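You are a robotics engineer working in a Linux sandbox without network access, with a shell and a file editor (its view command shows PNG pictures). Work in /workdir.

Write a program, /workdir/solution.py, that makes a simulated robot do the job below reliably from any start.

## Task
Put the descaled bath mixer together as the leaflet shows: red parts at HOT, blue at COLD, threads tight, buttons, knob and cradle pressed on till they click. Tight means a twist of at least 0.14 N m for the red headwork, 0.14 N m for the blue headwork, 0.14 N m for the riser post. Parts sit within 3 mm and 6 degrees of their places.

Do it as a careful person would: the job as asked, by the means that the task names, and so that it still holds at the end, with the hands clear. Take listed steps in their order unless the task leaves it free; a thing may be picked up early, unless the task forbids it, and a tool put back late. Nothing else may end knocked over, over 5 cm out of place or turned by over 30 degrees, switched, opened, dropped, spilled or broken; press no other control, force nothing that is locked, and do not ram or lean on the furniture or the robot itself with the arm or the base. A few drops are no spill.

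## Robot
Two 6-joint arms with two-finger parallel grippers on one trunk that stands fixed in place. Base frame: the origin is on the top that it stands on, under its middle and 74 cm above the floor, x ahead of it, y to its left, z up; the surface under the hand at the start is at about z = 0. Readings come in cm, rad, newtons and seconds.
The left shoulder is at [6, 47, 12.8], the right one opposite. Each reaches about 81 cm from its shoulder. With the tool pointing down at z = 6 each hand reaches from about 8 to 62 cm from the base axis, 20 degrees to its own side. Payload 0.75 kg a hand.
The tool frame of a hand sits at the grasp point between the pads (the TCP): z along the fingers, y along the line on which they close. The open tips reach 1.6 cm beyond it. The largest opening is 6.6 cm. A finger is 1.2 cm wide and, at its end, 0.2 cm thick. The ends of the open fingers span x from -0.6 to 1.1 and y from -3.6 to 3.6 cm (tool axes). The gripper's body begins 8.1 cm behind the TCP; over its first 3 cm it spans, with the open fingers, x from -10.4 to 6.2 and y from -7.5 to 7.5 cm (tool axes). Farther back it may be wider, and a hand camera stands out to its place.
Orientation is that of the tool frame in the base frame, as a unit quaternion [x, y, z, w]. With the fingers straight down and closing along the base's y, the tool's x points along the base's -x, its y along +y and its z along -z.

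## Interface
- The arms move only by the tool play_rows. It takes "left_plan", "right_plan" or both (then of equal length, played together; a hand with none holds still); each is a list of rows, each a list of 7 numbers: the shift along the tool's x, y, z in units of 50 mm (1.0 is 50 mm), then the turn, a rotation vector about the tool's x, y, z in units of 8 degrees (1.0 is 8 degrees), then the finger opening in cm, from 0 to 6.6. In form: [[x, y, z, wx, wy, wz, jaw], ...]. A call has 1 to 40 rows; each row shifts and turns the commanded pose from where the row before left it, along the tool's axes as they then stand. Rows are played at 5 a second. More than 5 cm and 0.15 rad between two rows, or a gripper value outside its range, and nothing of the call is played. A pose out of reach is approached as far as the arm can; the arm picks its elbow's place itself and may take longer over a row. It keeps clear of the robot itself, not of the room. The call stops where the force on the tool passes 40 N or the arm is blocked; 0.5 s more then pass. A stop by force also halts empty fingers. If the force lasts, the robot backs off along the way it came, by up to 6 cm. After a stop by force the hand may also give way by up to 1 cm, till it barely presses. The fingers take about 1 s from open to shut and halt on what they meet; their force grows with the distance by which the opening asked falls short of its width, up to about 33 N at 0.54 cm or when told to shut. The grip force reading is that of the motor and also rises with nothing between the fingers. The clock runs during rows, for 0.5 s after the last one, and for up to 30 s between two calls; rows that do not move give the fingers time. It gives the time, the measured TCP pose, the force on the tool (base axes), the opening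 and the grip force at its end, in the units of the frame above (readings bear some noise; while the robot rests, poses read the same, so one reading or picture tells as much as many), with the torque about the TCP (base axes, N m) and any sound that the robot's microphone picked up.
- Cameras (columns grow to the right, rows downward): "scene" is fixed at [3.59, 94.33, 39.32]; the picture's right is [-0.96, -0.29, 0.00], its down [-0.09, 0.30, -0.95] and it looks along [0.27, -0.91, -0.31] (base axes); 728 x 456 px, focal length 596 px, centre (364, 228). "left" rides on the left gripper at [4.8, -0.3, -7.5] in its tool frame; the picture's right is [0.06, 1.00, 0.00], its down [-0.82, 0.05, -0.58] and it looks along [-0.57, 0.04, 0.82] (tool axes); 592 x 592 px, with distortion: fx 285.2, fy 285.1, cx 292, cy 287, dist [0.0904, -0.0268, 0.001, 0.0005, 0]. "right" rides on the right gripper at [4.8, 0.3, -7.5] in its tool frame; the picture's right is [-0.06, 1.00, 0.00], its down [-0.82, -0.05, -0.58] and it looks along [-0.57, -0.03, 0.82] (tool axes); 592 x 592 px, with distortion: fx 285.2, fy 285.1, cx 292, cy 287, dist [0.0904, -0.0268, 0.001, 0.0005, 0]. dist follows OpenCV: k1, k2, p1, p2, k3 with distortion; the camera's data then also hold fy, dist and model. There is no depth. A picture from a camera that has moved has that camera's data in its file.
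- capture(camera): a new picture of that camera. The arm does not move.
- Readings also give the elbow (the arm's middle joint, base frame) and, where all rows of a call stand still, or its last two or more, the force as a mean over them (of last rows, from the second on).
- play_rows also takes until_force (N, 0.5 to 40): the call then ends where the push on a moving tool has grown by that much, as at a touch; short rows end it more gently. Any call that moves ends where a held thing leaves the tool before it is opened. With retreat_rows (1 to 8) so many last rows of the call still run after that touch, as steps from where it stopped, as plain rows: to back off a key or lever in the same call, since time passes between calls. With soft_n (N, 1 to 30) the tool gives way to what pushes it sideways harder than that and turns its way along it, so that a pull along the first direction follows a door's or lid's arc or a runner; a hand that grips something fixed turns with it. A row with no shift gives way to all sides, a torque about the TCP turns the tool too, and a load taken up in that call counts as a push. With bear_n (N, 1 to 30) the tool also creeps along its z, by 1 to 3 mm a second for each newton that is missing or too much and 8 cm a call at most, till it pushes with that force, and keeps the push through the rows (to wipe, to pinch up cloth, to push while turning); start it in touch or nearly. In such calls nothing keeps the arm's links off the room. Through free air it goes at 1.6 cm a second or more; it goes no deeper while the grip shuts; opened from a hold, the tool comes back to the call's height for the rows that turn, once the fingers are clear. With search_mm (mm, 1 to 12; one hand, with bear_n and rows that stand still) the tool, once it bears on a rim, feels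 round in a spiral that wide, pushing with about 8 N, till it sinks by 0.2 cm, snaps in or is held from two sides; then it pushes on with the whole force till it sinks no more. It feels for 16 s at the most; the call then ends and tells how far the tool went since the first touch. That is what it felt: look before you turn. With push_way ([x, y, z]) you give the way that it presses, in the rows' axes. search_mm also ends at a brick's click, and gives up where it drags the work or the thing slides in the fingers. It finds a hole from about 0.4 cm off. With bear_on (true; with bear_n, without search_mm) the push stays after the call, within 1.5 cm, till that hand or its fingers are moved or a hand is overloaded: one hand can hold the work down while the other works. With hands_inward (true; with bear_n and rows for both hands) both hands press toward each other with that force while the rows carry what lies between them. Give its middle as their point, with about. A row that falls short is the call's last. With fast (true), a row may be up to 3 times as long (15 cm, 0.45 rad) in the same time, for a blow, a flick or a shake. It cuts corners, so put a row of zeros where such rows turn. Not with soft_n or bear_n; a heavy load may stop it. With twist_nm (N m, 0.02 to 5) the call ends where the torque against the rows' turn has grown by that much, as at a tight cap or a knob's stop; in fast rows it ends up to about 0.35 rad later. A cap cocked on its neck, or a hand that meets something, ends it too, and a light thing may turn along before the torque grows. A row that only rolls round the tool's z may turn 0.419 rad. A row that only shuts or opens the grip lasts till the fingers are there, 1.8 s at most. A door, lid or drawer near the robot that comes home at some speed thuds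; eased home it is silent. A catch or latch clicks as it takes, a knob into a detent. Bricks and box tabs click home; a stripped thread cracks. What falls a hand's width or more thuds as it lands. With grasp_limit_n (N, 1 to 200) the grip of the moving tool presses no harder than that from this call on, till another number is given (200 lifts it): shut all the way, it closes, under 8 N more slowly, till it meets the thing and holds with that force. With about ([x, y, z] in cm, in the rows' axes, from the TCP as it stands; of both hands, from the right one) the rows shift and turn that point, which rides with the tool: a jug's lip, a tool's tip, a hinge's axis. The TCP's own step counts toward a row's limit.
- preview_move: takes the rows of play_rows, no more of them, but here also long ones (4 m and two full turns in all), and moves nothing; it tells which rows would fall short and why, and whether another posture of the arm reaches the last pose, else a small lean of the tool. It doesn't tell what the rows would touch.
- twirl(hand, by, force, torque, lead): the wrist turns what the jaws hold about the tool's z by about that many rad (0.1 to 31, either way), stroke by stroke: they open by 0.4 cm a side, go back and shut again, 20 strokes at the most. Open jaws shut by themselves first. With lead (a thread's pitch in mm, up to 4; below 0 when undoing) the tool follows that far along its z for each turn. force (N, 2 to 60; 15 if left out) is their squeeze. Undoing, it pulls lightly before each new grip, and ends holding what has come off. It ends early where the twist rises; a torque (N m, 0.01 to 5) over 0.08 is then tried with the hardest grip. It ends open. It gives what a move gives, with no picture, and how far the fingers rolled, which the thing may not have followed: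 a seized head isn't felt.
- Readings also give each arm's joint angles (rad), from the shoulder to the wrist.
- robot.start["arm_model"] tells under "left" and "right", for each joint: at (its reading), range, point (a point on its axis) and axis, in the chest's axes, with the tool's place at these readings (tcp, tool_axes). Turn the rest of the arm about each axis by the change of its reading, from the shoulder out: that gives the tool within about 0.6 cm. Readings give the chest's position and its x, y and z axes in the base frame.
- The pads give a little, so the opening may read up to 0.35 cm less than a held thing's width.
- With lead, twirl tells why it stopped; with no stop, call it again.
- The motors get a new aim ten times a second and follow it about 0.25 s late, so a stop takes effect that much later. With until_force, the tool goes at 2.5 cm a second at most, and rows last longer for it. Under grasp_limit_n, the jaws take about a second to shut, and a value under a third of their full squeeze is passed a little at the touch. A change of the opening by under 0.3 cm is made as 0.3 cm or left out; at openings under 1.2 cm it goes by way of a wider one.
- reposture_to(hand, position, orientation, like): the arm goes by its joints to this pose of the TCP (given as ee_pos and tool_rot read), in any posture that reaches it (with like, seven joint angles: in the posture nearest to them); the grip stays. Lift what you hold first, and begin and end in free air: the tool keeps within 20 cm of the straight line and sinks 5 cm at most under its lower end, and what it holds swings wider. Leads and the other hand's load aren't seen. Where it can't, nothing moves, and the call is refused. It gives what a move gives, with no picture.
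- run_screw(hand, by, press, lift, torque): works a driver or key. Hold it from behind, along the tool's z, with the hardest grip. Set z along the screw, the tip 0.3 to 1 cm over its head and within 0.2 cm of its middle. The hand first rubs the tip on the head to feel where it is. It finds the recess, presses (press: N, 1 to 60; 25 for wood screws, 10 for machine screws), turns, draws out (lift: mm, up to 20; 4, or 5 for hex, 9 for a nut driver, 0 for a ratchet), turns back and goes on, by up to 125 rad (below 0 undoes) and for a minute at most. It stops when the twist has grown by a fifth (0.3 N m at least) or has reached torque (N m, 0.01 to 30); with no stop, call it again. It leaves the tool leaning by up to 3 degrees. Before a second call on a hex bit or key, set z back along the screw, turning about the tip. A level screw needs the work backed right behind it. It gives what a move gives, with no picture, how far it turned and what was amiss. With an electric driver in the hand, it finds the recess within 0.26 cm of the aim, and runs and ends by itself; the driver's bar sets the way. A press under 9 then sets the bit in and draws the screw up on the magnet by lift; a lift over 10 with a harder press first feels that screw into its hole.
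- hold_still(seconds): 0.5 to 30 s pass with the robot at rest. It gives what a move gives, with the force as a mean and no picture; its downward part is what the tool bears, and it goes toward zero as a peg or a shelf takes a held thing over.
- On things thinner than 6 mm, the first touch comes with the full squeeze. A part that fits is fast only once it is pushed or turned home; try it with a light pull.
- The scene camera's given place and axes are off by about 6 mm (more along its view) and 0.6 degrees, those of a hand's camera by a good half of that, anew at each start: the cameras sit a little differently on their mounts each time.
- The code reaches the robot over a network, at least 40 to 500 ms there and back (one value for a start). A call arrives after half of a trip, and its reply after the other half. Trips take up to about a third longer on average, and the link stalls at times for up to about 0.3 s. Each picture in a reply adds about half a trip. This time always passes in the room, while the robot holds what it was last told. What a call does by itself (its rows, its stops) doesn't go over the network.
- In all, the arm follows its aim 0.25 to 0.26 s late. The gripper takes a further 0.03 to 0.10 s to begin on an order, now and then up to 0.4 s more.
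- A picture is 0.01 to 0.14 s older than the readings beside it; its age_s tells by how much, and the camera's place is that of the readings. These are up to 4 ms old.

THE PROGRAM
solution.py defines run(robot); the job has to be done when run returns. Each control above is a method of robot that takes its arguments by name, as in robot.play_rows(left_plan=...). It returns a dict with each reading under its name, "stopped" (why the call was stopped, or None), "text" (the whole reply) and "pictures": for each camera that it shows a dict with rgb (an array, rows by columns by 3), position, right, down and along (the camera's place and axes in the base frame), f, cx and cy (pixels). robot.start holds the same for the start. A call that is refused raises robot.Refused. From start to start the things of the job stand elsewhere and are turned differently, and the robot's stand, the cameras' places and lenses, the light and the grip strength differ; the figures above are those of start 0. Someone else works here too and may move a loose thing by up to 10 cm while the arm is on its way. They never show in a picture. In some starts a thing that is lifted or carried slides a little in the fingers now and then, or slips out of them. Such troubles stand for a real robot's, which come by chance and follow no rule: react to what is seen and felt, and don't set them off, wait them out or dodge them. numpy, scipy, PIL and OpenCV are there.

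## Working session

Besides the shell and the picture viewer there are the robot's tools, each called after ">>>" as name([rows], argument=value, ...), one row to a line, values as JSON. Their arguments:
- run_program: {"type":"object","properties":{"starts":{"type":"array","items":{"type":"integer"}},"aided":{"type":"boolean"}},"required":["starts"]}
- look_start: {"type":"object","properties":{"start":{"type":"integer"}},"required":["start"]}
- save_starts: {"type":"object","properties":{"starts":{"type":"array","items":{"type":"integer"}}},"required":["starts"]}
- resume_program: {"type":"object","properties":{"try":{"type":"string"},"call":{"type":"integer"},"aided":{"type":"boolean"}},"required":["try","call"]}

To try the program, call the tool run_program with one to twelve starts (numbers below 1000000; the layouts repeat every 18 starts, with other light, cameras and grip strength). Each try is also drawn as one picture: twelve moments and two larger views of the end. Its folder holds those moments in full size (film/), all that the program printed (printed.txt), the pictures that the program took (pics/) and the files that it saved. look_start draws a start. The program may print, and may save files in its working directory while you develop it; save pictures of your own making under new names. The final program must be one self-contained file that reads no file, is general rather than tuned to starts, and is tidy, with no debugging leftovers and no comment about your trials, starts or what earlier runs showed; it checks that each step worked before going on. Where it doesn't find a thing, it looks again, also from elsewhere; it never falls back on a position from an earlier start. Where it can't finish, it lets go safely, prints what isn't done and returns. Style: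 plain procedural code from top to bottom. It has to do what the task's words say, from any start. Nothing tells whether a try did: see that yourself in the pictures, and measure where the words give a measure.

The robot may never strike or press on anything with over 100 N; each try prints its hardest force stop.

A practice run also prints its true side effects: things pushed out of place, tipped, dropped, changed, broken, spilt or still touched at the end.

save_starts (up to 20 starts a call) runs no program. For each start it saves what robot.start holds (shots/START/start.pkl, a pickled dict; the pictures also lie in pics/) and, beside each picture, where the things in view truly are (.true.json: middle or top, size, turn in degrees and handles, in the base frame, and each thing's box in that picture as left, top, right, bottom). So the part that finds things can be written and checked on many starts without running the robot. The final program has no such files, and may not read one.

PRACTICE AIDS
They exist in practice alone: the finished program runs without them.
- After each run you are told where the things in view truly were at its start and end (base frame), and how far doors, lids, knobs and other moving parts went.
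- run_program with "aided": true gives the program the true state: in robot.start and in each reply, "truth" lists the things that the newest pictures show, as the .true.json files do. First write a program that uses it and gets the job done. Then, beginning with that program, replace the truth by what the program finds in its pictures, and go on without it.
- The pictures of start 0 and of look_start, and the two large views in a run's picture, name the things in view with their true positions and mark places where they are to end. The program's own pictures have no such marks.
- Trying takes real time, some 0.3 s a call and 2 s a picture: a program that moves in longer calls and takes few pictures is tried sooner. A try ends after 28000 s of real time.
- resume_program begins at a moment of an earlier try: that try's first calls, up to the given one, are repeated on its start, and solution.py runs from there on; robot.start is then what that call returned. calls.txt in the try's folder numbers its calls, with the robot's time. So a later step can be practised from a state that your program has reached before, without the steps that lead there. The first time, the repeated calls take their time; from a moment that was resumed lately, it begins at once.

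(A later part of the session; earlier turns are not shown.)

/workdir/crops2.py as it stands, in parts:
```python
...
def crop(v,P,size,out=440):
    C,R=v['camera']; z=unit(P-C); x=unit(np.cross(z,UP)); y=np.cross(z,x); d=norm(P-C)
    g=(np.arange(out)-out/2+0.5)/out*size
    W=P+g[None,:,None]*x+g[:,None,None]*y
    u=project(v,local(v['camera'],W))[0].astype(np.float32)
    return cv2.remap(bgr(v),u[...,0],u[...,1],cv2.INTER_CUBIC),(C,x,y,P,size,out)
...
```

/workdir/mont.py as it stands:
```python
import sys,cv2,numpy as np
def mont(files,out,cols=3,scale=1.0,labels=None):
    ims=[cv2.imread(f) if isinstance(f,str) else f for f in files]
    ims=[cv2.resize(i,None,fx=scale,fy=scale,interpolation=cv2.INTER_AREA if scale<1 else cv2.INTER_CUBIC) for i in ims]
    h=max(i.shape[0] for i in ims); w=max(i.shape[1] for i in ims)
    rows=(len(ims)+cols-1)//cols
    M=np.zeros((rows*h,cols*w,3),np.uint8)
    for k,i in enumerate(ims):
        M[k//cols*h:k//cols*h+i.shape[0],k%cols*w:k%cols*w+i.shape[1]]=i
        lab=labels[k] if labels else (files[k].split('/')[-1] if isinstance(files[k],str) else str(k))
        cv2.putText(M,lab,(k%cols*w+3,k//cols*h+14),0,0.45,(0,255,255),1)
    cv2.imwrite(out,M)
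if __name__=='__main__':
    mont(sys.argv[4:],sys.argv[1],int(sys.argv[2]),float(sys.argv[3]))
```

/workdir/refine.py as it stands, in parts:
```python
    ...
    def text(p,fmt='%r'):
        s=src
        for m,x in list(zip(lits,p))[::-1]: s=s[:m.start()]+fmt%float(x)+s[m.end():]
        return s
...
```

>>> run_program(starts=[273,274,275,277,278,279,280,284,285,288,291,294])

```text
start 273: the program ran to its end; ended at 1263 s after 595 calls; force stops 0; side effects: none; picture: runs/031_start273/film.png
truly, at the start (base frame, cm): bath mixer body middle [35.4, 1.7, 4.6], turned 105.0 degrees; washer jumper middle [12.2, 32.2, 1.7], turned 80.0 degrees; bell shroud middle [24.4, 35.1, 2.4], turned -75.0 degrees; washer jumper middle [28.1, 39.8, 2.3], turned 44.0 degrees; bell shroud middle [26.2, 28.3, 2.4], turned -75.0 degrees; diverter piston middle [32.4, 25.6, 2.4], turned -109.0 degrees; cross handle middle [32.5, -22.5, 1.8], turned -79.0 degrees; cross handle middle [34.1, -30.8, 1.8], turned -79.0 degrees; shower handset middle [47.7, -27.2, 3.4], turned -79.0 degrees; red headwork middle [17.9, 34.8, 2.1], turned -54.0 degrees; red index button middle [16.0, 25.7, 1.5], turned 135.0 degrees; blue headwork middle [33.1, 33.7, 1.8], turned -36.0 degrees; blue index button middle [20.2, 3.0, 0.7], turned -40.0 degrees; diverter knob middle [25.4, 22.2, 1.9], turned -75.0 degrees; riser post middle [39.1, -22.2, 6.2], turned -79.0 degrees; handset cradle middle [41.3, -33.5, 3.1], turned -79.0 degrees
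truly, at the end (base frame, cm): bath mixer body middle [35.2, 1.9, 4.6], turned 104.0 degrees; bell shroud middle [30.7, 10.0, 10.1], turned -100.0 degrees; bell shroud middle [35.3, -7.5, 10.1], turned -173.0 degrees; cross handle middle [30.8, 10.0, 12.6], turned -74.0 degrees; cross handle middle [35.3, -7.4, 12.6], turned 14.0 degrees; shower handset middle [33.3, -0.1, 19.8], turned 104.0 degrees; blue index button middle [30.7, 10.0, 14.3], turned -27.0 degrees; diverter knob middle [38.4, 2.7, 9.3], turned -119.0 degrees; riser post middle [33.0, 1.3, 13.6], turned 84.0 degrees; handset cradle middle [33.0, 1.3, 20.0], turned -76.0 degrees; valve parts board middle [25.3, 29.6, 1.0], turned -75.0 degrees; orange towel middle [46.1, 50.0, 2.5], its own corners [[44.3, 57.9, 0.5], [37.1, 45.7, 1.5], [56.1, 47.5, 0.3], [41.3, 55.0, 5.4]], 24% lying open; shower parts board middle [40.0, -28.2, 2.2], turned -79.0 degrees

start 274: the program ran to its end; ended at 1369 s after 598 calls; force stops 0; side effects: none; picture: runs/031_start274/film.png
truly, at the start (base frame, cm): bath mixer body middle [33.4, 2.5, 4.6], turned -76.0 degrees; washer jumper middle [16.0, 35.3, 2.3], turned 5.0 degrees; bell shroud middle [27.6, 35.7, 2.4], turned 133.0 degrees; washer jumper middle [16.3, 31.8, 2.3], turned 141.0 degrees; bell shroud middle [27.6, 28.3, 2.4], turned -76.0 degrees; diverter piston middle [32.3, 23.6, 2.4], turned -76.0 degrees; cross handle middle [30.8, -16.9, 1.8], turned 0.0 degrees; cross handle middle [36.0, -35.3, 1.8], turned 21.0 degrees; shower handset middle [48.2, -25.3, 3.4], turned -76.0 degrees; red headwork middle [34.8, 34.6, 2.1], turned -8.0 degrees; red index button middle [16.2, 24.3, 1.1], turned -92.0 degrees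; blue headwork middle [35.6, 26.0, 2.1], turned -171.0 degrees; blue index button middle [17.5, 19.8, 1.1], turned 12.0 degrees; diverter knob middle [26.6, 22.2, 1.9], turned -76.0 degrees; riser post middle [39.3, -20.8, 6.2], turned -76.0 degrees; handset cradle middle [42.1, -31.9, 3.1], turned -76.0 degrees
truly, at the end (base frame, cm): bath mixer body middle [33.4, 2.4, 4.6], turned -76.0 degrees; bell shroud middle [37.7, -5.7, 10.1], turned 14.0 degrees; bell shroud middle [33.6, 11.6, 10.1], turned -80.0 degrees; cross handle middle [37.8, -5.8, 12.6], turned 14.0 degrees; cross handle middle [33.5, 11.7, 12.6], turned -165.0 degrees; shower handset middle [35.3, 4.2, 19.8], turned -76.0 degrees; red index button middle [33.5, 11.7, 14.3], turned 25.0 degrees; blue index button middle [37.8, -5.8, 14.3], turned 122.0 degrees; diverter knob middle [30.2, 1.6, 9.3], turned -118.0 degrees; riser post middle [35.6, 3.0, 13.6], turned -44.0 degrees; handset cradle middle [35.6, 3.0, 20.0], turned -76.0 degrees; valve parts board middle [26.6, 29.6, 1.0], turned -76.0 degrees; orange towel middle [47.7, 49.8, 2.5], its own corners [[46.1, 57.6, 0.5], [38.7, 45.6, 1.5], [57.7, 47.1, 0.3], [43.0, 54.8, 5.4]], 24% lying open; shower parts board middle [40.6, -26.7, 2.2], turned -76.0 degrees

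start 275: the program ran to its end; ended at 1203 s after 634 calls; force stops 1, the hardest at 40 N; side effects: none; picture: runs/031_start275/film.png
truly, at the start (base frame, cm): bath mixer body middle [33.0, 1.3, 4.6], turned -95.0 degrees; washer jumper middle [26.0, 37.7, 2.3], turned -26.0 degrees; bell shroud middle [34.9, 39.0, 2.4], turned -179.0 degrees; washer jumper middle [34.3, 33.3, 2.3], turned -47.0 degrees; bell shroud middle [35.7, 27.6, 2.4], turned -95.0 degrees; diverter piston middle [41.2, 19.9, 2.4], turned 96.0 degrees; cross handle middle [24.7, -21.1, 1.8], turned -95.0 degrees; cross handle middle [18.2, -33.5, 1.1], turned -65.0 degrees; shower handset middle [38.0, -29.8, 3.4], turned -95.0 degrees; red headwork middle [40.8, 37.3, 2.1], turned -23.0 degrees; red index button middle [22.8, 22.0, 0.7], turned 101.0 degrees; blue headwork middle [26.0, 31.3, 2.1], turned -142.0 degrees; blue index button middle [22.5, 12.7, 0.7], turned 72.0 degrees; diverter knob middle [32.9, 22.2, 1.9], turned -95.0 degrees; riser post middle [33.1, -16.2, 2.6], turned -41.0 degrees; handset cradle middle [30.2, -34.1, 3.1], turned -95.0 degrees
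truly, at the end (base frame, cm): bath mixer body middle [33.0, 1.3, 4.6], turned -95.0 degrees; bell shroud middle [36.0, 10.1, 10.1], turned 149.0 degrees; bell shroud middle [34.5, -7.8, 10.1], turned -44.0 degrees; cross handle middle [36.0, 10.0, 12.6], turned -3.0 degrees; cross handle middle [34.6, -7.8, 12.6], turned -5.0 degrees; shower handset middle [35.4, 2.5, 19.8], turned -94.0 degrees; red index button middle [36.0, 10.1, 14.3], turned 71.0 degrees; blue index button middle [34.6, -7.9, 14.3], turned 55.0 degrees; diverter knob middle [29.7, 1.5, 9.3], turned -111.0 degrees; riser post middle [35.3, 1.1, 13.6], turned -153.0 degrees; handset cradle middle [35.3, 1.1, 20.0], turned -94.0 degrees; shower parts board middle [30.6, -28.6, 2.2], turned -95.0 degrees; valve parts board middle [35.2, 29.2, 1.0], turned -95.0 degrees; yellow t-shirt middle [52.0, -43.5, 3.1], its own corners (two of the hem, then the upper outer ends) [[48.8, -44.4, 0.9], [51.3, -45.3, 0.1], [57.2, -52.6, 0.1], [50.1, -33.4, 0.2]], the middle of its top edge [56.6, -42.2, 0.2], 22% lying open

start 277: the program ran to its end; ended at 1235 s after 571 calls; force stops 1, the hardest at 40 N; side effects: none; picture: runs/031_start277/film.png
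truly, at the start (base frame, cm): bath mixer body middle [35.9, -2.9, 4.6], turned -82.0 degrees; washer jumper middle [33.0, 28.4, 2.3], turned -173.0 degrees; bell shroud middle [36.9, 36.8, 2.1], turned 97.0 degrees; washer jumper middle [21.6, 26.1, 2.3], turned -149.0 degrees; bell shroud middle [38.4, 30.1, 2.4], turned 131.0 degrees; diverter piston middle [18.2, 32.6, 0.8], turned 100.0 degrees; cross handle middle [34.0, -20.7, 1.4], turned -84.0 degrees; cross handle middle [33.2, -35.3, 1.8], turned -87.0 degrees; shower handset middle [47.2, -33.6, 3.4], turned -87.0 degrees; red headwork middle [41.3, 19.9, 2.1], turned 120.0 degrees; red index button middle [25.1, 21.4, 1.5], turned -82.0 degrees; blue headwork middle [25.8, 32.3, 2.1], turned 98.0 degrees; blue index button middle [21.5, 8.7, 0.7], turned -112.0 degrees; diverter knob middle [32.1, 19.7, 1.9], turned 26.0 degrees; riser post middle [30.2, -29.7, 1.8], turned -167.0 degrees; handset cradle middle [39.9, -38.9, 3.1], turned -87.0 degrees
truly, at the end (base frame, cm): bath mixer body middle [35.5, -2.7, 4.6], turned -82.0 degrees; bell shroud middle [39.0, -11.4, 10.1], turned -70.0 degrees; bell shroud middle [36.6, 6.5, 10.1], turned 166.0 degrees; diverter piston middle [37.8, -2.4, 8.8], turned 89.0 degrees; cross handle middle [39.1, -11.3, 12.6], turned -172.0 degrees; cross handle middle [36.6, 6.5, 12.6], turned 97.0 degrees; shower handset middle [37.6, -0.8, 19.8], turned -82.0 degrees; red index button middle [36.5, 6.5, 14.3], turned -85.0 degrees; blue headwork middle [39.0, -11.3, 11.1], turned 126.0 degrees; blue index button middle [39.0, -11.3, 14.3], turned -136.0 degrees; diverter knob middle [32.2, -3.2, 9.3], turned -6.0 degrees; riser post middle [37.8, -2.4, 13.6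], turned 162.0 degrees; handset cradle middle [37.8, -2.4, 20.0], turned -81.0 degrees; shower parts board middle [39.4, -33.5, 2.2], turned -87.0 degrees; valve parts board middle [32.2, 24.9, 1.0], turned -82.0 degrees; orange towel middle [55.4, 42.5, 2.5], its own corners [[54.6, 50.6, 0.5], [45.9, 39.4, 1.5], [65.0, 38.8, 0.3], [51.2, 48.1, 5.4]], 24% lying open

start 278: the program ran to its end; ended at 1322 s after 610 calls; force stops 0; side effects: none; picture: runs/031_start278/film.png
truly, at the start (base frame, cm): bath mixer body middle [27.7, 4.2, 4.6], turned -16.0 degrees; washer jumper middle [40.4, 42.4, 2.3], turned -74.0 degrees; bell shroud middle [26.9, 45.2, 2.0], turned -53.0 degrees; washer jumper middle [36.4, 36.5, 2.3], turned -147.0 degrees; bell shroud middle [34.0, 31.9, 2.4], turned -93.0 degrees; diverter piston middle [39.9, 28.8, 2.4], turned 132.0 degrees; cross handle middle [22.7, -15.3, 1.8], turned -100.0 degrees; cross handle middle [21.2, -23.6, 1.8], turned -100.0 degrees; shower handset middle [35.1, -25.2, 3.4], turned -100.0 degrees; red headwork middle [45.2, 39.9, 2.1], turned 33.0 degrees; blue headwork middle [22.3, 35.3, 2.1], turned 175.0 degrees; blue index button middle [20.6, 27.3, 0.7], turned -73.0 degrees; diverter knob middle [31.2, 26.4, 1.9], turned -93.0 degrees; riser post middle [28.9, -17.4, 6.2], turned -100.0 degrees; handset cradle middle [26.8, -28.8, 3.1], turned -100.0 degrees; valve parts board middle [33.5, 33.5, 1.0], turned -93.0 degrees
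truly, at the end (base frame, cm): bath mixer body middle [27.7, 4.3, 4.6], turned -16.0 degrees; bell shroud middle [37.1, 4.0, 10.1], turned 133.0 degrees; bell shroud middle [19.6, 9.0, 10.1], turned -133.0 degrees; cross handle middle [19.7, 9.0, 12.6], turned 75.0 degrees; cross handle middle [37.0, 4.1, 12.6], turned -16.0 degrees; shower handset middle [26.8, 7.0, 19.8], turned -17.0 degrees; red index button middle [19.7, 9.0, 14.3], turned -101.0 degrees; blue index button middle [37.0, 4.1, 14.3], turned 13.0 degrees; diverter knob middle [26.8, 1.2, 9.3], turned -126.0 degrees; riser post middle [28.3, 6.5, 13.6], turned -103.0 degrees; handset cradle middle [28.3, 6.5, 20.0], turned -17.0 degrees; valve parts board middle [33.5, 33.5, 1.0], turned -93.0 degrees; shower parts board middle [27.7, -23.4, 2.2], turned -101.0 degrees; yellow t-shirt middle [51.8, -38.9, 3.1], its own corners (two of the hem, then the upper outer ends) [[48.5, -39.8, 0.9], [51.1, -40.6, 0.1], [57.1, -47.8, 0.1], [49.7, -28.8, 0.2]], the middle of its top edge [56.3, -37.5, 0.2], 22% lying open; orange towel middle [59.6, 46.3, 2.5], its own corners [[60.5, 54.3, 0.6], [49.8, 45.0, 1.5], [68.4, 40.7, 0.3], [56.7, 52.6, 5.2]], 24% lying open

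start 279: the program ran to its end; ended at 1292 s after 651 calls; force stops 0; side effects: none; picture: runs/031_start279/film.png
truly, at the start (base frame, cm): bath mixer body middle [30.3, 2.1, 4.6], turned -85.0 degrees; washer jumper middle [36.3, 31.6, 2.3], turned -98.0 degrees; bell shroud middle [17.4, 37.1, 2.4], turned -29.0 degrees; washer jumper middle [23.3, 37.1, 2.3], turned -65.0 degrees; bell shroud middle [25.8, 21.9, 2.4], turned -87.0 degrees; diverter piston middle [29.1, 30.0, 2.4], turned -69.0 degrees; cross handle middle [24.2, -21.5, 1.8], turned 13.0 degrees; cross handle middle [25.2, -30.1, 1.8], turned 2.0 degrees; shower handset middle [40.5, -27.7, 3.4], turned -85.0 degrees; red headwork middle [37.8, 37.6, 2.1], turned -18.0 degrees; red index button middle [20.5, 26.8, 1.5], turned -85.0 degrees; blue headwork middle [37.0, 24.2, 2.1], turned -166.0 degrees; blue index button middle [20.2, 21.7, 1.5], turned -31.0 degrees; diverter knob middle [31.8, 17.5, 1.0], turned -167.0 degrees; riser post middle [33.0, -16.6, 1.7], turned -33.0 degrees; handset cradle middle [33.5, -33.3, 3.1], turned -85.0 degrees
truly, at the end (base frame, cm): bath mixer body middle [30.3, 2.1, 4.6], turned -85.0 degrees; bell shroud middle [33.3, -6.8, 10.1], turned 168.0 degrees; bell shroud middle [31.7, 11.2, 10.1], turned -107.0 degrees; cross handle middle [31.8, 11.2, 12.6], turned 96.0 degrees; cross handle middle [33.4, -6.7, 12.6], turned 4.0 degrees; shower handset middle [32.5, 3.7, 19.8], turned -85.0 degrees; red index button middle [31.8, 11.2, 14.3], turned -81.0 degrees; blue index button middle [33.4, -6.7, 14.3], turned 133.0 degrees; diverter knob middle [27.0, 1.8, 9.3], turned -1.0 degrees; riser post middle [32.6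, 2.3, 13.6], turned -175.0 degrees; handset cradle middle [32.6, 2.3, 20.0], turned -85.0 degrees; valve parts board middle [27.7, 29.9, 1.0], turned -85.0 degrees; shower parts board middle [32.5, -27.9, 2.2], turned -86.0 degrees; orange towel middle [51.7, 46.5, 2.5], its own corners [[51.3, 54.6, 0.5], [42.2, 43.8, 1.5], [61.2, 42.3, 0.3], [47.8, 52.3, 5.4]], 24% lying open; yellow t-shirt middle [56.7, -38.9, 3.1], its own corners (two of the hem, then the upper outer ends) [[53.6, -40.3, 0.9], [56.2, -40.7, 0.1], [63.3, -46.9, 0.1], [53.1, -29.2, 0.2]], the middle of its top edge [60.9, -36.8, 0.2], 22% lying open

start 280: the program ran to its end; ended at 1395 s after 711 calls; force stops 0; side effects: none; picture: runs/031_start280/film.png
truly, at the start (base frame, cm): bath mixer body middle [30.8, 3.5, 4.6], turned -76.0 degrees; washer jumper middle [21.7, 27.7, 2.3], turned -9.0 degrees; bell shroud middle [23.1, 36.1, 2.4], turned -76.0 degrees; washer jumper middle [9.1, 33.1, 0.6], turned 164.0 degrees; bell shroud middle [28.6, 43.4, 2.1], turned 4.0 degrees; diverter piston middle [29.8, 28.8, 2.4], turned 166.0 degrees; cross handle middle [29.8, -20.1, 1.8], turned -83.0 degrees; cross handle middle [29.1, -32.1, 1.8], turned -114.0 degrees; shower handset middle [44.6, -25.9, 3.4], turned -83.0 degrees; red headwork middle [33.0, 33.1, 2.1], turned -58.0 degrees; red index button middle [17.2, 26.4, 1.5], turned -76.0 degrees; blue headwork middle [34.0, 25.0, 2.1], turned -63.0 degrees; blue index button middle [19.4, 19.5, 1.5], turned 21.0 degrees; diverter knob middle [28.9, 22.9, 1.9], turned 122.0 degrees; riser post middle [36.4, -20.3, 6.2], turned -83.0 degrees; handset cradle middle [37.8, -31.7, 3.1], turned -83.0 degrees
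truly, at the end (base frame, cm): bath mixer body middle [30.8, 3.1, 4.6], turned -76.0 degrees; bell shroud middle [35.2, -5.2, 10.1], turned 115.0 degrees; bell shroud middle [30.9, 12.3, 10.1], turned -162.0 degrees; cross handle middle [35.2, -5.1, 12.6], turned -76.0 degrees; cross handle middle [31.0, 12.4, 12.6], turned 15.0 degrees; shower handset middle [32.8, 5.1, 19.8], turned -77.0 degrees; red index button middle [31.0, 12.4, 14.3], turned -80.0 degrees; blue index button middle [35.2, -5.1, 14.3], turned -108.0 degrees; diverter knob middle [27.7, 2.3, 9.3], turned 8.0 degrees; riser post middle [33.1, 3.6, 13.6], turned -93.0 degrees; handset cradle middle [33.1, 3.6, 20.0], turned -77.0 degrees; valve parts board middle [23.9, 30.6, 1.0], turned -76.0 degrees; orange towel middle [44.9, 50.9, 2.5], its own corners [[43.2, 58.8, 0.5], [35.9, 46.6, 1.5], [54.9, 48.3, 0.3], [40.1, 55.9, 5.4]], 24% lying open; shower parts board middle [37.0, -26.3, 2.2], turned -83.0 degrees

start 284: the program ran to its end; ended at 1105 s after 589 calls; force stops 1, the hardest at 40 N; side effects: none; picture: runs/031_start284/film.png
truly, at the start (base frame, cm): bath mixer body middle [30.3, -5.4, 4.6], turned 9.0 degrees; washer jumper middle [17.1, 29.2, 2.3], turned -162.0 degrees; bell shroud middle [36.5, 20.6, 2.4], turned 23.0 degrees; washer jumper middle [26.3, 31.3, 2.3], turned 38.0 degrees; bell shroud middle [27.5, 25.1, 2.4], turned -79.0 degrees; diverter piston middle [23.7, 35.1, 2.4], turned -109.0 degrees; cross handle middle [28.7, -21.7, 1.8], turned 113.0 degrees; cross handle middle [29.6, -34.9, 1.8], turned 76.0 degrees; shower handset middle [44.4, -28.3, 3.4], turned -82.0 degrees; red headwork middle [33.0, 33.3, 4.2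], turned -79.0 degrees; red index button middle [15.7, 19.2, 1.0], turned -89.0 degrees; blue headwork middle [35.1, 27.7, 2.1], turned -78.0 degrees; blue index button middle [17.7, 6.8, 0.7], turned -158.0 degrees; diverter knob middle [29.6, 19.7, 1.9], turned 144.0 degrees; riser post middle [36.1, -22.9, 6.2], turned -82.0 degrees; handset cradle middle [37.7, -34.3, 3.1], turned -82.0 degrees
truly, at the end (base frame, cm): bath mixer body middle [30.4, -5.7, 4.6], turned 6.0 degrees; bell shroud middle [21.2, -4.4, 10.1], turned 2.0 degrees; bell shroud middle [39.1, -2.6, 10.1], turned 107.0 degrees; cross handle middle [39.1, -2.4, 12.6], turned -175.0 degrees; cross handle middle [21.2, -4.3, 12.6], turned 97.0 degrees; shower handset middle [28.6, -3.5, 19.8], turned 5.0 degrees; red index button middle [21.2, -4.3, 14.3], turned 50.0 degrees; blue index button middle [39.1, -2.5, 14.3], turned 170.0 degrees; diverter knob middle [30.7, -8.9, 9.3], turned -146.0 degrees; riser post middle [30.1, -3.4, 13.6], turned -61.0 degrees; handset cradle middle [30.1, -3.4, 20.0], turned -175.0 degrees; valve parts board middle [26.6, 26.6, 1.0], turned -78.0 degrees; shower parts board middle [36.7, -28.9, 2.2], turned -82.0 degrees; orange towel middle [48.8, 45.5, 2.5], its own corners [[47.6, 53.4, 0.5], [39.6, 41.7, 1.5], [58.6, 42.3, 0.3], [44.3, 50.8, 5.4]], 24% lying open

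start 285: the program ran to its end; ended at 1538 s after 696 calls; force stops 1, the hardest at 54 N; side effects: none; picture: runs/031_start285/film.png
truly, at the start (base frame, cm): bath mixer body middle [35.6, -3.4, 4.6], turned -96.0 degrees; washer jumper middle [45.7, 17.9, 2.3], turned -21.0 degrees; bell shroud middle [49.3, 29.3, 2.4], turned -68.0 degrees; washer jumper middle [25.0, 27.4, 0.6], turned -97.0 degrees; bell shroud middle [39.0, 22.8, 2.4], turned -96.0 degrees; diverter piston middle [31.3, 31.6, 2.4], turned 107.0 degrees; cross handle middle [25.3, -21.1, 1.8], turned 151.0 degrees; cross handle middle [23.5, -38.5, 1.8], turned 169.0 degrees; shower handset middle [39.8, -34.6, 3.4], turned -96.0 degrees; red headwork middle [38.7, 36.8, 1.0], turned 88.0 degrees; red index button middle [29.7, 22.8, 1.5], turned 97.0 degrees; blue headwork middle [42.1, 27.6, 2.1], turned -78.0 degrees; blue index button middle [30.4, 18.2, 1.5], turned -96.0 degrees; diverter knob middle [39.2, 16.7, 1.9], turned 76.0 degrees; riser post middle [33.1, -27.3, 6.2], turned -96.0 degrees; handset cradle middle [31.8, -38.7, 3.1], turned -96.0 degrees
truly, at the end (base frame, cm): bath mixer body middle [35.5, -3.5, 4.6], turned -96.0 degrees; bell shroud middle [38.8, 5.2, 10.1], turned -105.0 degrees; bell shroud middle [36.9, -12.7, 10.1], turned -48.0 degrees; cross handle middle [38.8, 5.3, 12.6], turned 174.0 degrees; cross handle middle [36.9, -12.6, 12.6], turned -96.0 degrees; shower handset middle [38.0, -2.1, 19.8], turned -95.0 degrees; red index button middle [38.8, 5.2, 14.4], turned 127.0 degrees; blue index button middle [36.9, -12.7, 14.3], turned 13.0 degrees; diverter knob middle [32.3, -3.1, 9.3], turned 47.0 degrees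; riser post middle [37.8, -3.7, 13.6], turned -81.0 degrees; handset cradle middle [37.8, -3.7, 20.0], turned -95.0 degrees; shower parts board middle [32.1, -33.3, 2.2], turned -97.0 degrees; valve parts board middle [38.6, 24.4, 1.0], turned -96.0 degrees; yellow t-shirt middle [53.5, -48.8, 3.1], its own corners (two of the hem, then the upper outer ends) [[50.2, -49.6, 0.9], [52.7, -50.5, 0.1], [58.4, -57.9, 0.1], [51.8, -38.5, 0.2]], the middle of its top edge [58.0, -47.6, 0.2], 22% lying open

start 288: the program ran to its end; ended at 1367 s after 577 calls; force stops 0; side effects: none; picture: runs/031_start288/film.png
truly, at the start (base frame, cm): bath mixer body middle [33.8, 4.1, 4.6], turned -94.0 degrees; washer jumper middle [31.7, 36.3, 2.3], turned -176.0 degrees; bell shroud middle [47.2, 42.3, 2.0], turned -56.0 degrees; washer jumper middle [36.9, 40.8, 2.3], turned -4.0 degrees; bell shroud middle [42.0, 20.7, 2.2], turned 9.0 degrees; diverter piston middle [31.2, 25.8, 2.4], turned -102.0 degrees; cross handle middle [23.8, -20.8, 1.8], turned -172.0 degrees; cross handle middle [21.1, -31.8, 1.8], turned -76.0 degrees; shower handset middle [39.0, -26.5, 3.4], turned -94.0 degrees; red headwork middle [25.4, 43.2, 1.1], turned 128.0 degrees; red index button middle [26.2, 30.5, 1.5], turned 33.0 degrees; blue headwork middle [47.1, 34.9, 2.1], turned -26.0 degrees; blue index button middle [22.2, 12.6, 0.7], turned -145.0 degrees; diverter knob middle [35.9, 24.3, 1.9], turned 179.0 degrees; riser post middle [32.0, -19.4, 6.2], turned -94.0 degrees; handset cradle middle [31.2, -30.9, 3.1], turned -94.0 degrees
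truly, at the end (base frame, cm): bath mixer body middle [33.6, 4.0, 4.6], turned -95.0 degrees; bell shroud middle [36.6, 12.7, 10.1], turned -154.0 degrees; bell shroud middle [35.2, -5.2, 10.1], turned 26.0 degrees; cross handle middle [35.1, -5.1, 12.6], turned 85.0 degrees; cross handle middle [36.7, 12.8, 12.6], turned 176.0 degrees; shower handset middle [36.0, 5.4, 19.8], turned -94.0 degrees; red index button middle [36.6, 12.8, 14.3], turned 38.0 degrees; blue index button middle [35.1, -5.1, 14.3], turned -146.0 degrees; diverter knob middle [30.3, 4.3, 9.3], turned 175.0 degrees; riser post middle [35.9, 3.8, 13.6], turned -43.0 degrees; handset cradle middle [35.9, 3.8, 20.0], turned -94.0 degrees; valve parts board middle [35.7, 32.1, 1.0], turned -94.0 degrees; shower parts board middle [31.2, -25.5, 2.2], turned -95.0 degrees; yellow t-shirt middle [53.5, -40.5, 3.1], its own corners (two of the hem, then the upper outer ends) [[50.2, -41.4, 0.9], [52.7, -42.3, 0.1], [58.7, -49.5, 0.1], [51.4, -30.4, 0.2]], the middle of its top edge [57.9, -39.2, 0.2], 22% lying open

start 291: the program ran to its end; ended at 1440 s after 641 calls; force stops 0; side effects: none; picture: runs/031_start291/film.png
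truly, at the start (base frame, cm): bath mixer body middle [35.4, 1.7, 4.6], turned 105.0 degrees; washer jumper middle [12.2, 32.2, 1.7], turned 80.0 degrees; bell shroud middle [24.4, 35.1, 2.4], turned -75.0 degrees; washer jumper middle [28.1, 39.8, 2.3], turned 44.0 degrees; bell shroud middle [26.2, 28.3, 2.4], turned -75.0 degrees; diverter piston middle [32.4, 25.6, 2.4], turned -109.0 degrees; cross handle middle [32.5, -22.5, 1.8], turned -79.0 degrees; cross handle middle [34.1, -30.8, 1.8], turned -79.0 degrees; shower handset middle [47.7, -27.2, 3.4], turned -79.0 degrees; red headwork middle [17.9, 34.8, 2.1], turned -54.0 degrees; red index button middle [16.0, 25.7, 1.5], turned 135.0 degrees; blue headwork middle [33.1, 33.7, 1.8], turned -36.0 degrees; blue index button middle [20.2, 3.0, 0.7], turned -40.0 degrees; diverter knob middle [25.4, 22.2, 1.9], turned -75.0 degrees; riser post middle [39.1, -22.2, 6.2], turned -79.0 degrees; handset cradle middle [41.3, -33.5, 3.1], turned -79.0 degrees
truly, at the end (base frame, cm): bath mixer body middle [35.4, 1.6, 4.6], turned 105.0 degrees; bell shroud middle [30.8, 9.8, 10.1], turned -77.0 degrees; bell shroud middle [35.5, -7.7, 10.1], turned 174.0 degrees; cross handle middle [30.8, 9.8, 12.6], turned -75.0 degrees; cross handle middle [35.5, -7.7, 12.6], turned 14.0 degrees; shower handset middle [33.5, -0.3, 19.8], turned 105.0 degrees; red index button middle [35.4, -7.6, 14.3], turned -24.0 degrees; blue index button middle [30.9, 9.8, 14.3], turned -32.0 degrees; diverter knob middle [38.6, 2.5, 9.3], turned -132.0 degrees; riser post middle [33.2, 1.1, 13.6], turned 78.0 degrees; handset cradle middle [33.2, 1.1, 20.0], turned -75.0 degrees; valve parts board middle [25.2, 29.6, 1.0], turned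 -75.0 degrees; orange towel middle [46.1, 50.0, 2.5], its own corners [[44.3, 57.9, 0.5], [37.1, 45.7, 1.5], [56.1, 47.5, 0.3], [41.3, 55.0, 5.4]], 24% lying open; shower parts board middle [39.9, -28.1, 2.2], turned -79.0 degrees

start 294: the program ran to its end; ended at 1639 s after 699 calls; force stops 0; side effects: none; picture: runs/031_start294/film.png
truly, at the start (base frame, cm): bath mixer body middle [24.8, 1.1, 4.6], turned -165.0 degrees; washer jumper middle [22.4, 39.4, 0.6], turned 8.0 degrees; bell shroud middle [31.3, 28.8, 2.4], turned -156.0 degrees; washer jumper middle [25.4, 31.5, 2.3], turned 158.0 degrees; bell shroud middle [18.2, 28.6, 2.1], turned 39.0 degrees; diverter piston middle [38.3, 25.9, 2.4], turned -162.0 degrees; cross handle middle [24.1, -24.5, 1.8], turned 0.0 degrees; cross handle middle [21.4, -34.0, 1.8], turned 100.0 degrees; shower handset middle [37.6, -32.9, 3.4], turned -90.0 degrees; red headwork middle [37.4, 31.7, 4.2], turned -90.0 degrees; red index button middle [23.1, 22.2, 1.5], turned 134.0 degrees; blue headwork middle [38.2, 18.9, 2.1], turned 53.0 degrees; diverter knob middle [28.1, 19.0, 1.9], turned -90.0 degrees; riser post middle [30.0, -26.4, 6.2], turned -90.0 degrees; handset cradle middle [30.1, -37.9, 3.1], turned -90.0 degrees; bath mixer leaflet middle [52.4, -1.8, 13.3], turned -90.0 degrees
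truly, at the end (base frame, cm): bath mixer body middle [24.7, 1.4, 4.6], turned -165.0 degrees; bell shroud middle [34.0, 1.6, 10.1], turned -152.0 degrees; bell shroud middle [16.6, -3.1, 10.1], turned 65.0 degrees; cross handle middle [16.7, -3.2, 12.6], turned -75.0 degrees; cross handle middle [34.1, 1.6, 12.6], turned 16.0 degrees; shower handset middle [26.9, -0.4, 19.8], turned -165.0 degrees; red index button middle [34.0, 1.5, 14.3], turned -179.0 degrees; blue index button middle [16.7, -3.2, 14.3], turned 112.0 degrees; diverter knob middle [23.9, 4.6, 9.3], turned -103.0 degrees; riser post middle [25.3, -0.8, 13.6], turned -65.0 degrees; handset cradle middle [25.3, -0.8, 20.0], turned -165.0 degrees; shower parts board middle [30.1, -32.4, 2.2], turned -90.0 degrees; valve parts board middle [29.8, 26.3, 1.0], turned -90.0 degrees; yellow t-shirt middle [52.4, -44.9, 3.1], its own corners (two of the hem, then the upper outer ends) [[49.3, -46.1, 0.9], [51.8, -46.7, 0.1], [58.3, -53.5, 0.1], [49.7, -34.9, 0.2]], the middle of its top edge [56.8, -43.3, 0.2], 22% lying open; orange towel middle [55.3, 40.6, 2.5], its own corners [[55.6, 48.6, 0.5], [45.5, 38.7, 1.5], [64.3, 35.5, 0.3], [51.9, 46.6, 5.4]], 24% lying open
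```

```bash
cd /workdir && cmp solution.py old/final_030.py && echo same; for d in runs/031_start*; do echo "== $d: $(ls $d/pics 2>/dev/null| wc -l) pics; printed: $(cat $d/printed.txt)"; done; ls runs/031_start273/pics | grep png | tail -12; cat picat.py; grep -n "^def press" -A45 solution.py; grep -n "ENOUGH_TWIST" solution.py; grep -n "^def turn_in(" -A50 solution.py
```

```text
same
== runs/031_start273: 250 pics; printed: 
== runs/031_start274: 268 pics; printed: 
== runs/031_start275: 276 pics; printed: 
== runs/031_start277: 244 pics; printed: 
== runs/031_start278: 258 pics; printed: 
== runs/031_start279: 282 pics; printed: 
== runs/031_start280: 296 pics; printed: 
== runs/031_start284: 250 pics; printed: 
== runs/031_start285: 296 pics; printed: 
== runs/031_start288: 254 pics; printed: 
== runs/031_start291: 272 pics; printed: 
== runs/031_start294: 304 pics; printed: 
597_right.png
599_right.png
608_right.png
610_right.png
617_right.png
619_right.png
628_right.png
630_right.png
632_right.png
634_right.png
636_right.png
640_left.png
"""picat.py RUN t0 t1 : picture files of captures in a time range"""
import sys,glob,re
run=sys.argv[1]
T=[float(l.split()[1]) for l in open(f'runs/{run}/calls.txt') if re.match(r'\d',l) and 'capture' in l]
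F=sorted(glob.glob(f'runs/{run}/pics/*.png'),key=lambda f:int(f.split('/')[-1].split('_')[0]))
F=[f for f in F if not f.split('/')[-1].startswith('000')]
print(' '.join(f for f,t in zip(F,T) if float(sys.argv[2])<=t<=float(sys.argv[3])))
2032:def press_down(hand, point, forces):
2033-    """Presses harder and harder until something clicks."""
2034-    start = tool(hand)[0]
2035-    for force in forces:
2036-        if JOB["clicks"] or norm(tool(hand)[0] - start) > 0.6:
2037-            break
2038-        push(hand, -force * UP, point)
2039-
2040-
2041-def let_go(hand):
2042-    """Opens the fingers as far as there is room, and lifts them off the part."""
2043-    arm = ARM[hand]
2044-    tree, width = solid(all_but(arm["held"])), arm["plan"]["width"]
2045-    relax(hand)
2046-    arm["held"]["pose"], arm["held"] = held_pose(hand), None
2047-    set_jaw(hand, next((opening for opening in (OPEN, width + 2) if crowding([tool(hand)], opening, tree) < 0.5), width + 1))
2048-    rise(hand, 3.5)
2049-    if arm["jaw"] < OPEN:
2050-        set_jaw(hand, OPEN)
2051-
2052-
2053-def put(hand, goal, spin):
2054-    """Brings the held part to a goal, lets go of it and looks where it then is."""
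2055-    arm = ARM[hand]
2056-    thing, hover = arm["held"], chain(shifted(seat_of(goal, spin), (goal["clear"] + 0.9) * UP), arm["grip"])
2057-    backs = [hover[1] @ BACK_OFF * share for share in (1, 0.5)]
2058-    poses = [shifted(hover, np.r_[back[:2], max(back[2], 0.7)]) for back in backs] + [shifted(hover, 0.7 * UP)]
2059-    travel(hand, next((pose for pose in poses if strain(hand, pose) < np.inf), hover))
2060-    sight_work(hand, goal, anew=True)
2061-    JOB["tried"].append(chain(seat_of(goal, spin), arm["grip"]))
2062-    check_grip(hand, goal, spin)
2063-    bring(hand, seat_of(goal, spin), goal["clear"] + 0.9)
2064-    if "pose" in goal:
2065-        floor = release_height(goal, spin, arm["grip"], arm["plan"]["width"])
2066-        for height in (0.3, -0.1 if floor else -0.25):
2067-            bring(hand, seat_of(goal, spin), floor + height, step=0.3, free=False)
2068-        thing["lost"] = True
2069-        return let_go(hand)
2070-    sight_work(hand, goal)
2071-    JOB["clicks"] = 0
2072-    lower(hand, goal, spin)
2073-    if goal["how"] == "press" and tool(hand)[1][2, 2] < -0.85:
2074-        press_down(hand, held_pose(hand)[0], (12,) if KINDS[thing["kind"]][1] else (12, 18, 24))
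2075-    if goal["how"] == "press" and not JOB["clicks"]:
2076-        relax(hand)
2077-        sight_held(hand, look(hand))
--
2127:def press(thing, goal):
2128-    """Presses a part home with the shut fingertips."""
2129-    tree, points, options = solid(THINGS), thing["shape"]["centres"], []
2130-    top = points[norm(points[:, :2]) < 0.5, 2].max()
2131-    hover = points[:, 2].max() - top + 2
2132-    for hand, yaw, lean in product(HANDS, np.arange(12) * np.pi / 6, (0, 0.2, 0.4, 0.6)):
2133-        R = rot_z(yaw) @ rot_x(lean) @ DOWN
2134-        at = seat_of(goal)[0] + top * UP - R @ TIP, R
2135-        cost = effort(hand, [at, shifted(at, hover * UP)]) + 3 * lean + crowding([shifted(at, 0.6 * UP)], 0, tree)
2136-        options.append({"cost": cost + 0.01 * norm(gap(tool(hand), at) * vec(1, 1, 1, 5, 5, 5)), "hand": hand, "at": at})
2137-    plan = cheapest(options)
2138-    if plan["cost"] == np.inf:
2139-        raise Setback("the part's top is out of reach")
2140-    hand, R = plan["hand"], plan["at"][1]
2141-    JOB["tried"].append(plan["at"])
2142-    work_with(hand)
2143-    travel(hand, shifted(plan["at"], hover * UP), OPEN)
2144-    sight_seated(thing, goal, look(hand))
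2145-    at = seat_of(goal)[0] + top * UP - R @ TIP, R
2146-    set_jaw(hand, 0)
2147-    slide(hand, shifted(at, 0.8 * UP))
2148-    for height in (0.3, -0.3):
2149-        slide(hand, shifted(at, height * UP), step=0.3, free=height > 0)
2150-    press_down(hand, at[0] + R @ TIP, (16, 22, 27, 31, 35))
2151-    relax(hand)
2152-    rise(hand, hover + 0.5)
2153-    set_jaw(hand, OPEN)
2154-    sight_seated(thing, goal, look(hand))
2155-
2156-
2157-def roll(hand, by, step=0.29, **options):
2158-    """Turns the last joint alone."""
2159-    turns = [*np.linspace(0, by, int(abs(by) / step) + 2)[1:], by]
2160-    return send(hand, [commanded(hand) + vec(0, 0, 0, 0, 0, turn) for turn in turns], **options)
2161-
2162-
2163-def screwing_plan(thing, goal):
2164-    """The hand that screws a part down, and the readings of its last joint between which it has room."""
2165-    height, width = SCREW_HOLDS[thing["kind"].split()[-1]][0]
2166-    tree, options, turns = solid(all_but(thing)), [], np.arange(-11, 12) * np.pi / 12
2167-    for hand in HANDS:
2168-        q = joints_for(hand, (seat_of(goal)[0] + (height + TIP[2]) * UP, DOWN))
2169-        if q is not None:
2170-            poses = [true_tool(hand, np.r_[q[:5], turn], ARM[hand]["play"]) for turn in turns]
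2171-            free = room(poses, *hand_points(width + 1.5), tree) > 0.6
2172-            for count, first in product((21, 17, 13, 9, 5), range(len(turns))):
1906:AMPLE_TWIST, ENOUGH_TWIST = 0.34, 0.235
2220:        if twists[-1] >= AMPLE_TWIST or sum(vec(*twists) > ENOUGH_TWIST) >= 3:
2242:    return reached > ENOUGH_TWIST and (thing["pose"][0] - seat_of(goal)[0])[2] < 0.3 - THREAD_DEPTH
2195:def turn_in(hand, thing, goal, first, last):
2196-    """Turns the part under the hand in, stroke by stroke; gives the twist that it was made tight with."""
2197-    arm, holds = ARM[hand], SCREW_HOLDS[thing["kind"].split()[-1]]
2198-    across = thing["pose"][1][:, 1] @ tool(hand)[1]
2199-    flats, turned, twists, snug = arm["q"][5] + np.arctan2(-across[0], across[1]), 0, [0], False
2200-    for _ in range(int(32 / (last - first)) + 6):
2201-        height, width = holds[-1 if snug else 0]
2202-        relax(hand)
2203-        set_jaw(hand, width + 1.3)
2204-        if snug:
2205-            slide(hand, shifted(tool(hand), 0.4 * UP))
2206-        roll(hand, first + (flats - first) % (np.pi / 3) - arm["q"][5])
2207-        sight_mixer(look(hand))
2208-        sunk = THREAD_DEPTH if snug else min(turned / 2 / np.pi * THREAD_PITCH, THREAD_DEPTH)
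2209-        at = seat_of(goal)[0] + (height + TIP[2] - sunk) * UP, levelled(tool(hand)[1] @ DOWN) @ DOWN
2210-        if norm(slide(hand, at, step=0.6, free=not snug) / vec(0.1, 0.1, 1 if snug else 0.25)) > 1:
2211-            slide(hand, at, free=not snug)
2212-        set_jaw(hand, 0)
2213-        if arm["opening"] < width - 0.6:
2214-            break
2215-        slide(hand, shifted(tool(hand), -(0.3 if snug else 0.1) * UP), free=False)
2216-        stroke = last - arm["q"][5]
2217-        ran = roll(hand, stroke, 0.09 if snug or turned + stroke > 17 else 0.29, twist_nm=0.12)
2218-        if (not ran or twist(hand) > 0.14) and (height, width) == holds[-1]:
2219-            twists.append(tighten(hand, last + 0.1, width))
2220-        if twists[-1] >= AMPLE_TWIST or sum(vec(*twists) > ENOUGH_TWIST) >= 3:
2221-            break
2222-        flats, turned = arm["q"][5], turned + stroke - last + arm["q"][5]
2223-        snug = len(holds) > 1 and (snug or not ran or turned > 22)
2224-    relax(hand)
2225-    set_jaw(hand, width + 1.3)
2226-    return max(twists)
2227-
2228-
2229-def screw(thing, goal):
2230-    """Screws a part down; tells whether it got tight."""
2231-    plan = screwing_plan(thing, goal)
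2232-    if plan["cost"] == np.inf:
2233-        raise Setback("the thread is out of reach")
2234-    hand = plan["hand"]
2235-    work_with(hand)
2236-    travel(hand, true_tool(hand, lifted(hand, joints_for(hand, plan["at"]), 1), ARM[hand]["play"]), OPEN)
2237-    sight_seated(thing, goal, look(hand))
2238-    reached = turn_in(hand, thing, goal, *plan["ends"])
2239-    rise(hand, 3.5)
2240-    set_jaw(hand, OPEN)
2241-    sight_seated(thing, goal, look(hand), THREAD_DEPTH)
2242-    return reached > ENOUGH_TWIST and (thing["pose"][0] - seat_of(goal)[0])[2] < 0.3 - THREAD_DEPTH
2243-
2244-
2245-def deliver(hand, goal):
```

```bash
cd /workdir && for d in runs/030_start* runs/031_start*; do echo "== $d"; awk 'NF>4' $d/calls.txt | cut -c1-170 | sed -E 's/^[0-9]+ [0-9.]+ s //' | sed -E 's/[0-9]+(\.[0-9]+)?/N/g' | sort | uniq -c; done | head -120; F=$(ls runs/031_start273/pics/*.png | sort -t/ -k4 -n | tail -9); python3 mont.py v/a.png 3 0.7 $F
```

```text
== runs/030_start262
== runs/030_start263
== runs/030_start264
== runs/030_start265
== runs/030_start266
== runs/030_start267
== runs/030_start268
== runs/030_start269
== runs/030_start270
== runs/030_start271
== runs/030_start272
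== runs/030_start276
== runs/031_start273
== runs/031_start274
== runs/031_start275
== runs/031_start277
== runs/031_start278
== runs/031_start279
== runs/031_start280
== runs/031_start284
== runs/031_start285
== runs/031_start288
== runs/031_start291
== runs/031_start294
```

View /workdir/v/a.png

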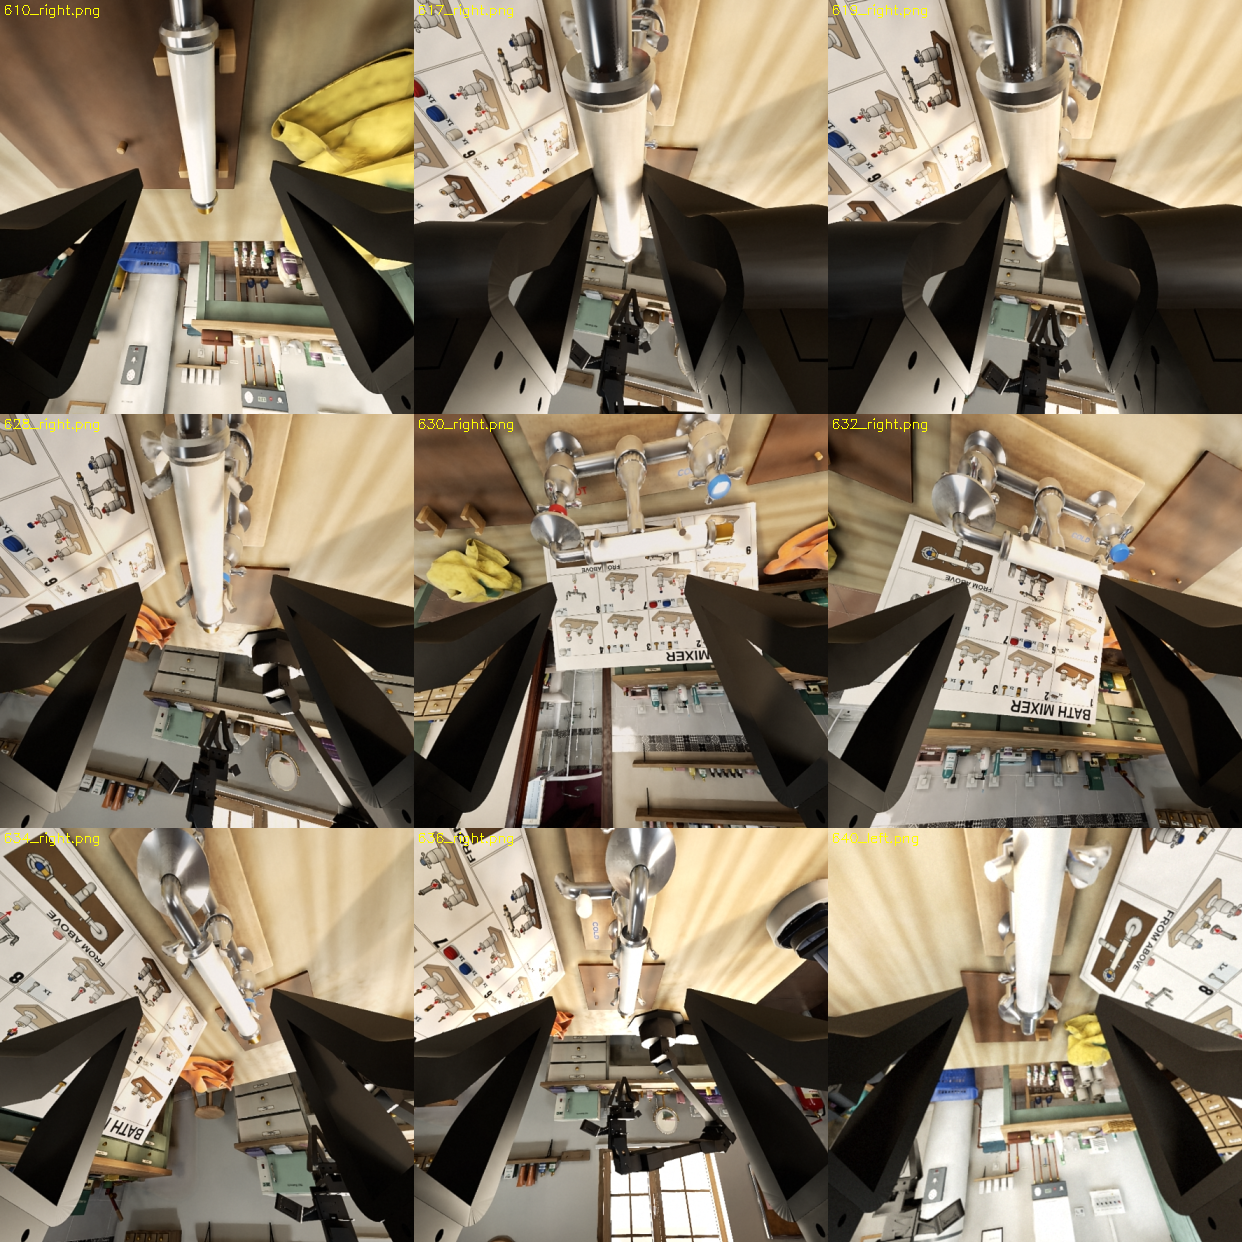

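```bash
cd /workdir && cat > sheet.py <<'E'
import sys,glob
from PIL import Image,ImageDraw
run,out=sys.argv[1:3]
F=sorted(glob.glob(f'runs/{run}/pics/*.png'),key=lambda f:int(f.split('/')[-1].split('_')[0]))[15:]
C=14;W,H=130,125
o=Image.new('RGB',(C*W,-(-len(F)//C)*H))
for i,f in enumerate(F):
    im=Image.open(f).convert('RGB').crop((130,0,460,318)).resize((W,H),Image.LANCZOS)
    ImageDraw.Draw(im).text((2,H-12),f.split('/')[-1][:5],fill=(255,255,0))
    o.paste(im,(i%C*W,i//C*H))
o.save(out)
E
python3 sheet.py 031_start285 v/a.png; python3 sheet.py 031_start294 v/b.png
```

```text
(no output)
```

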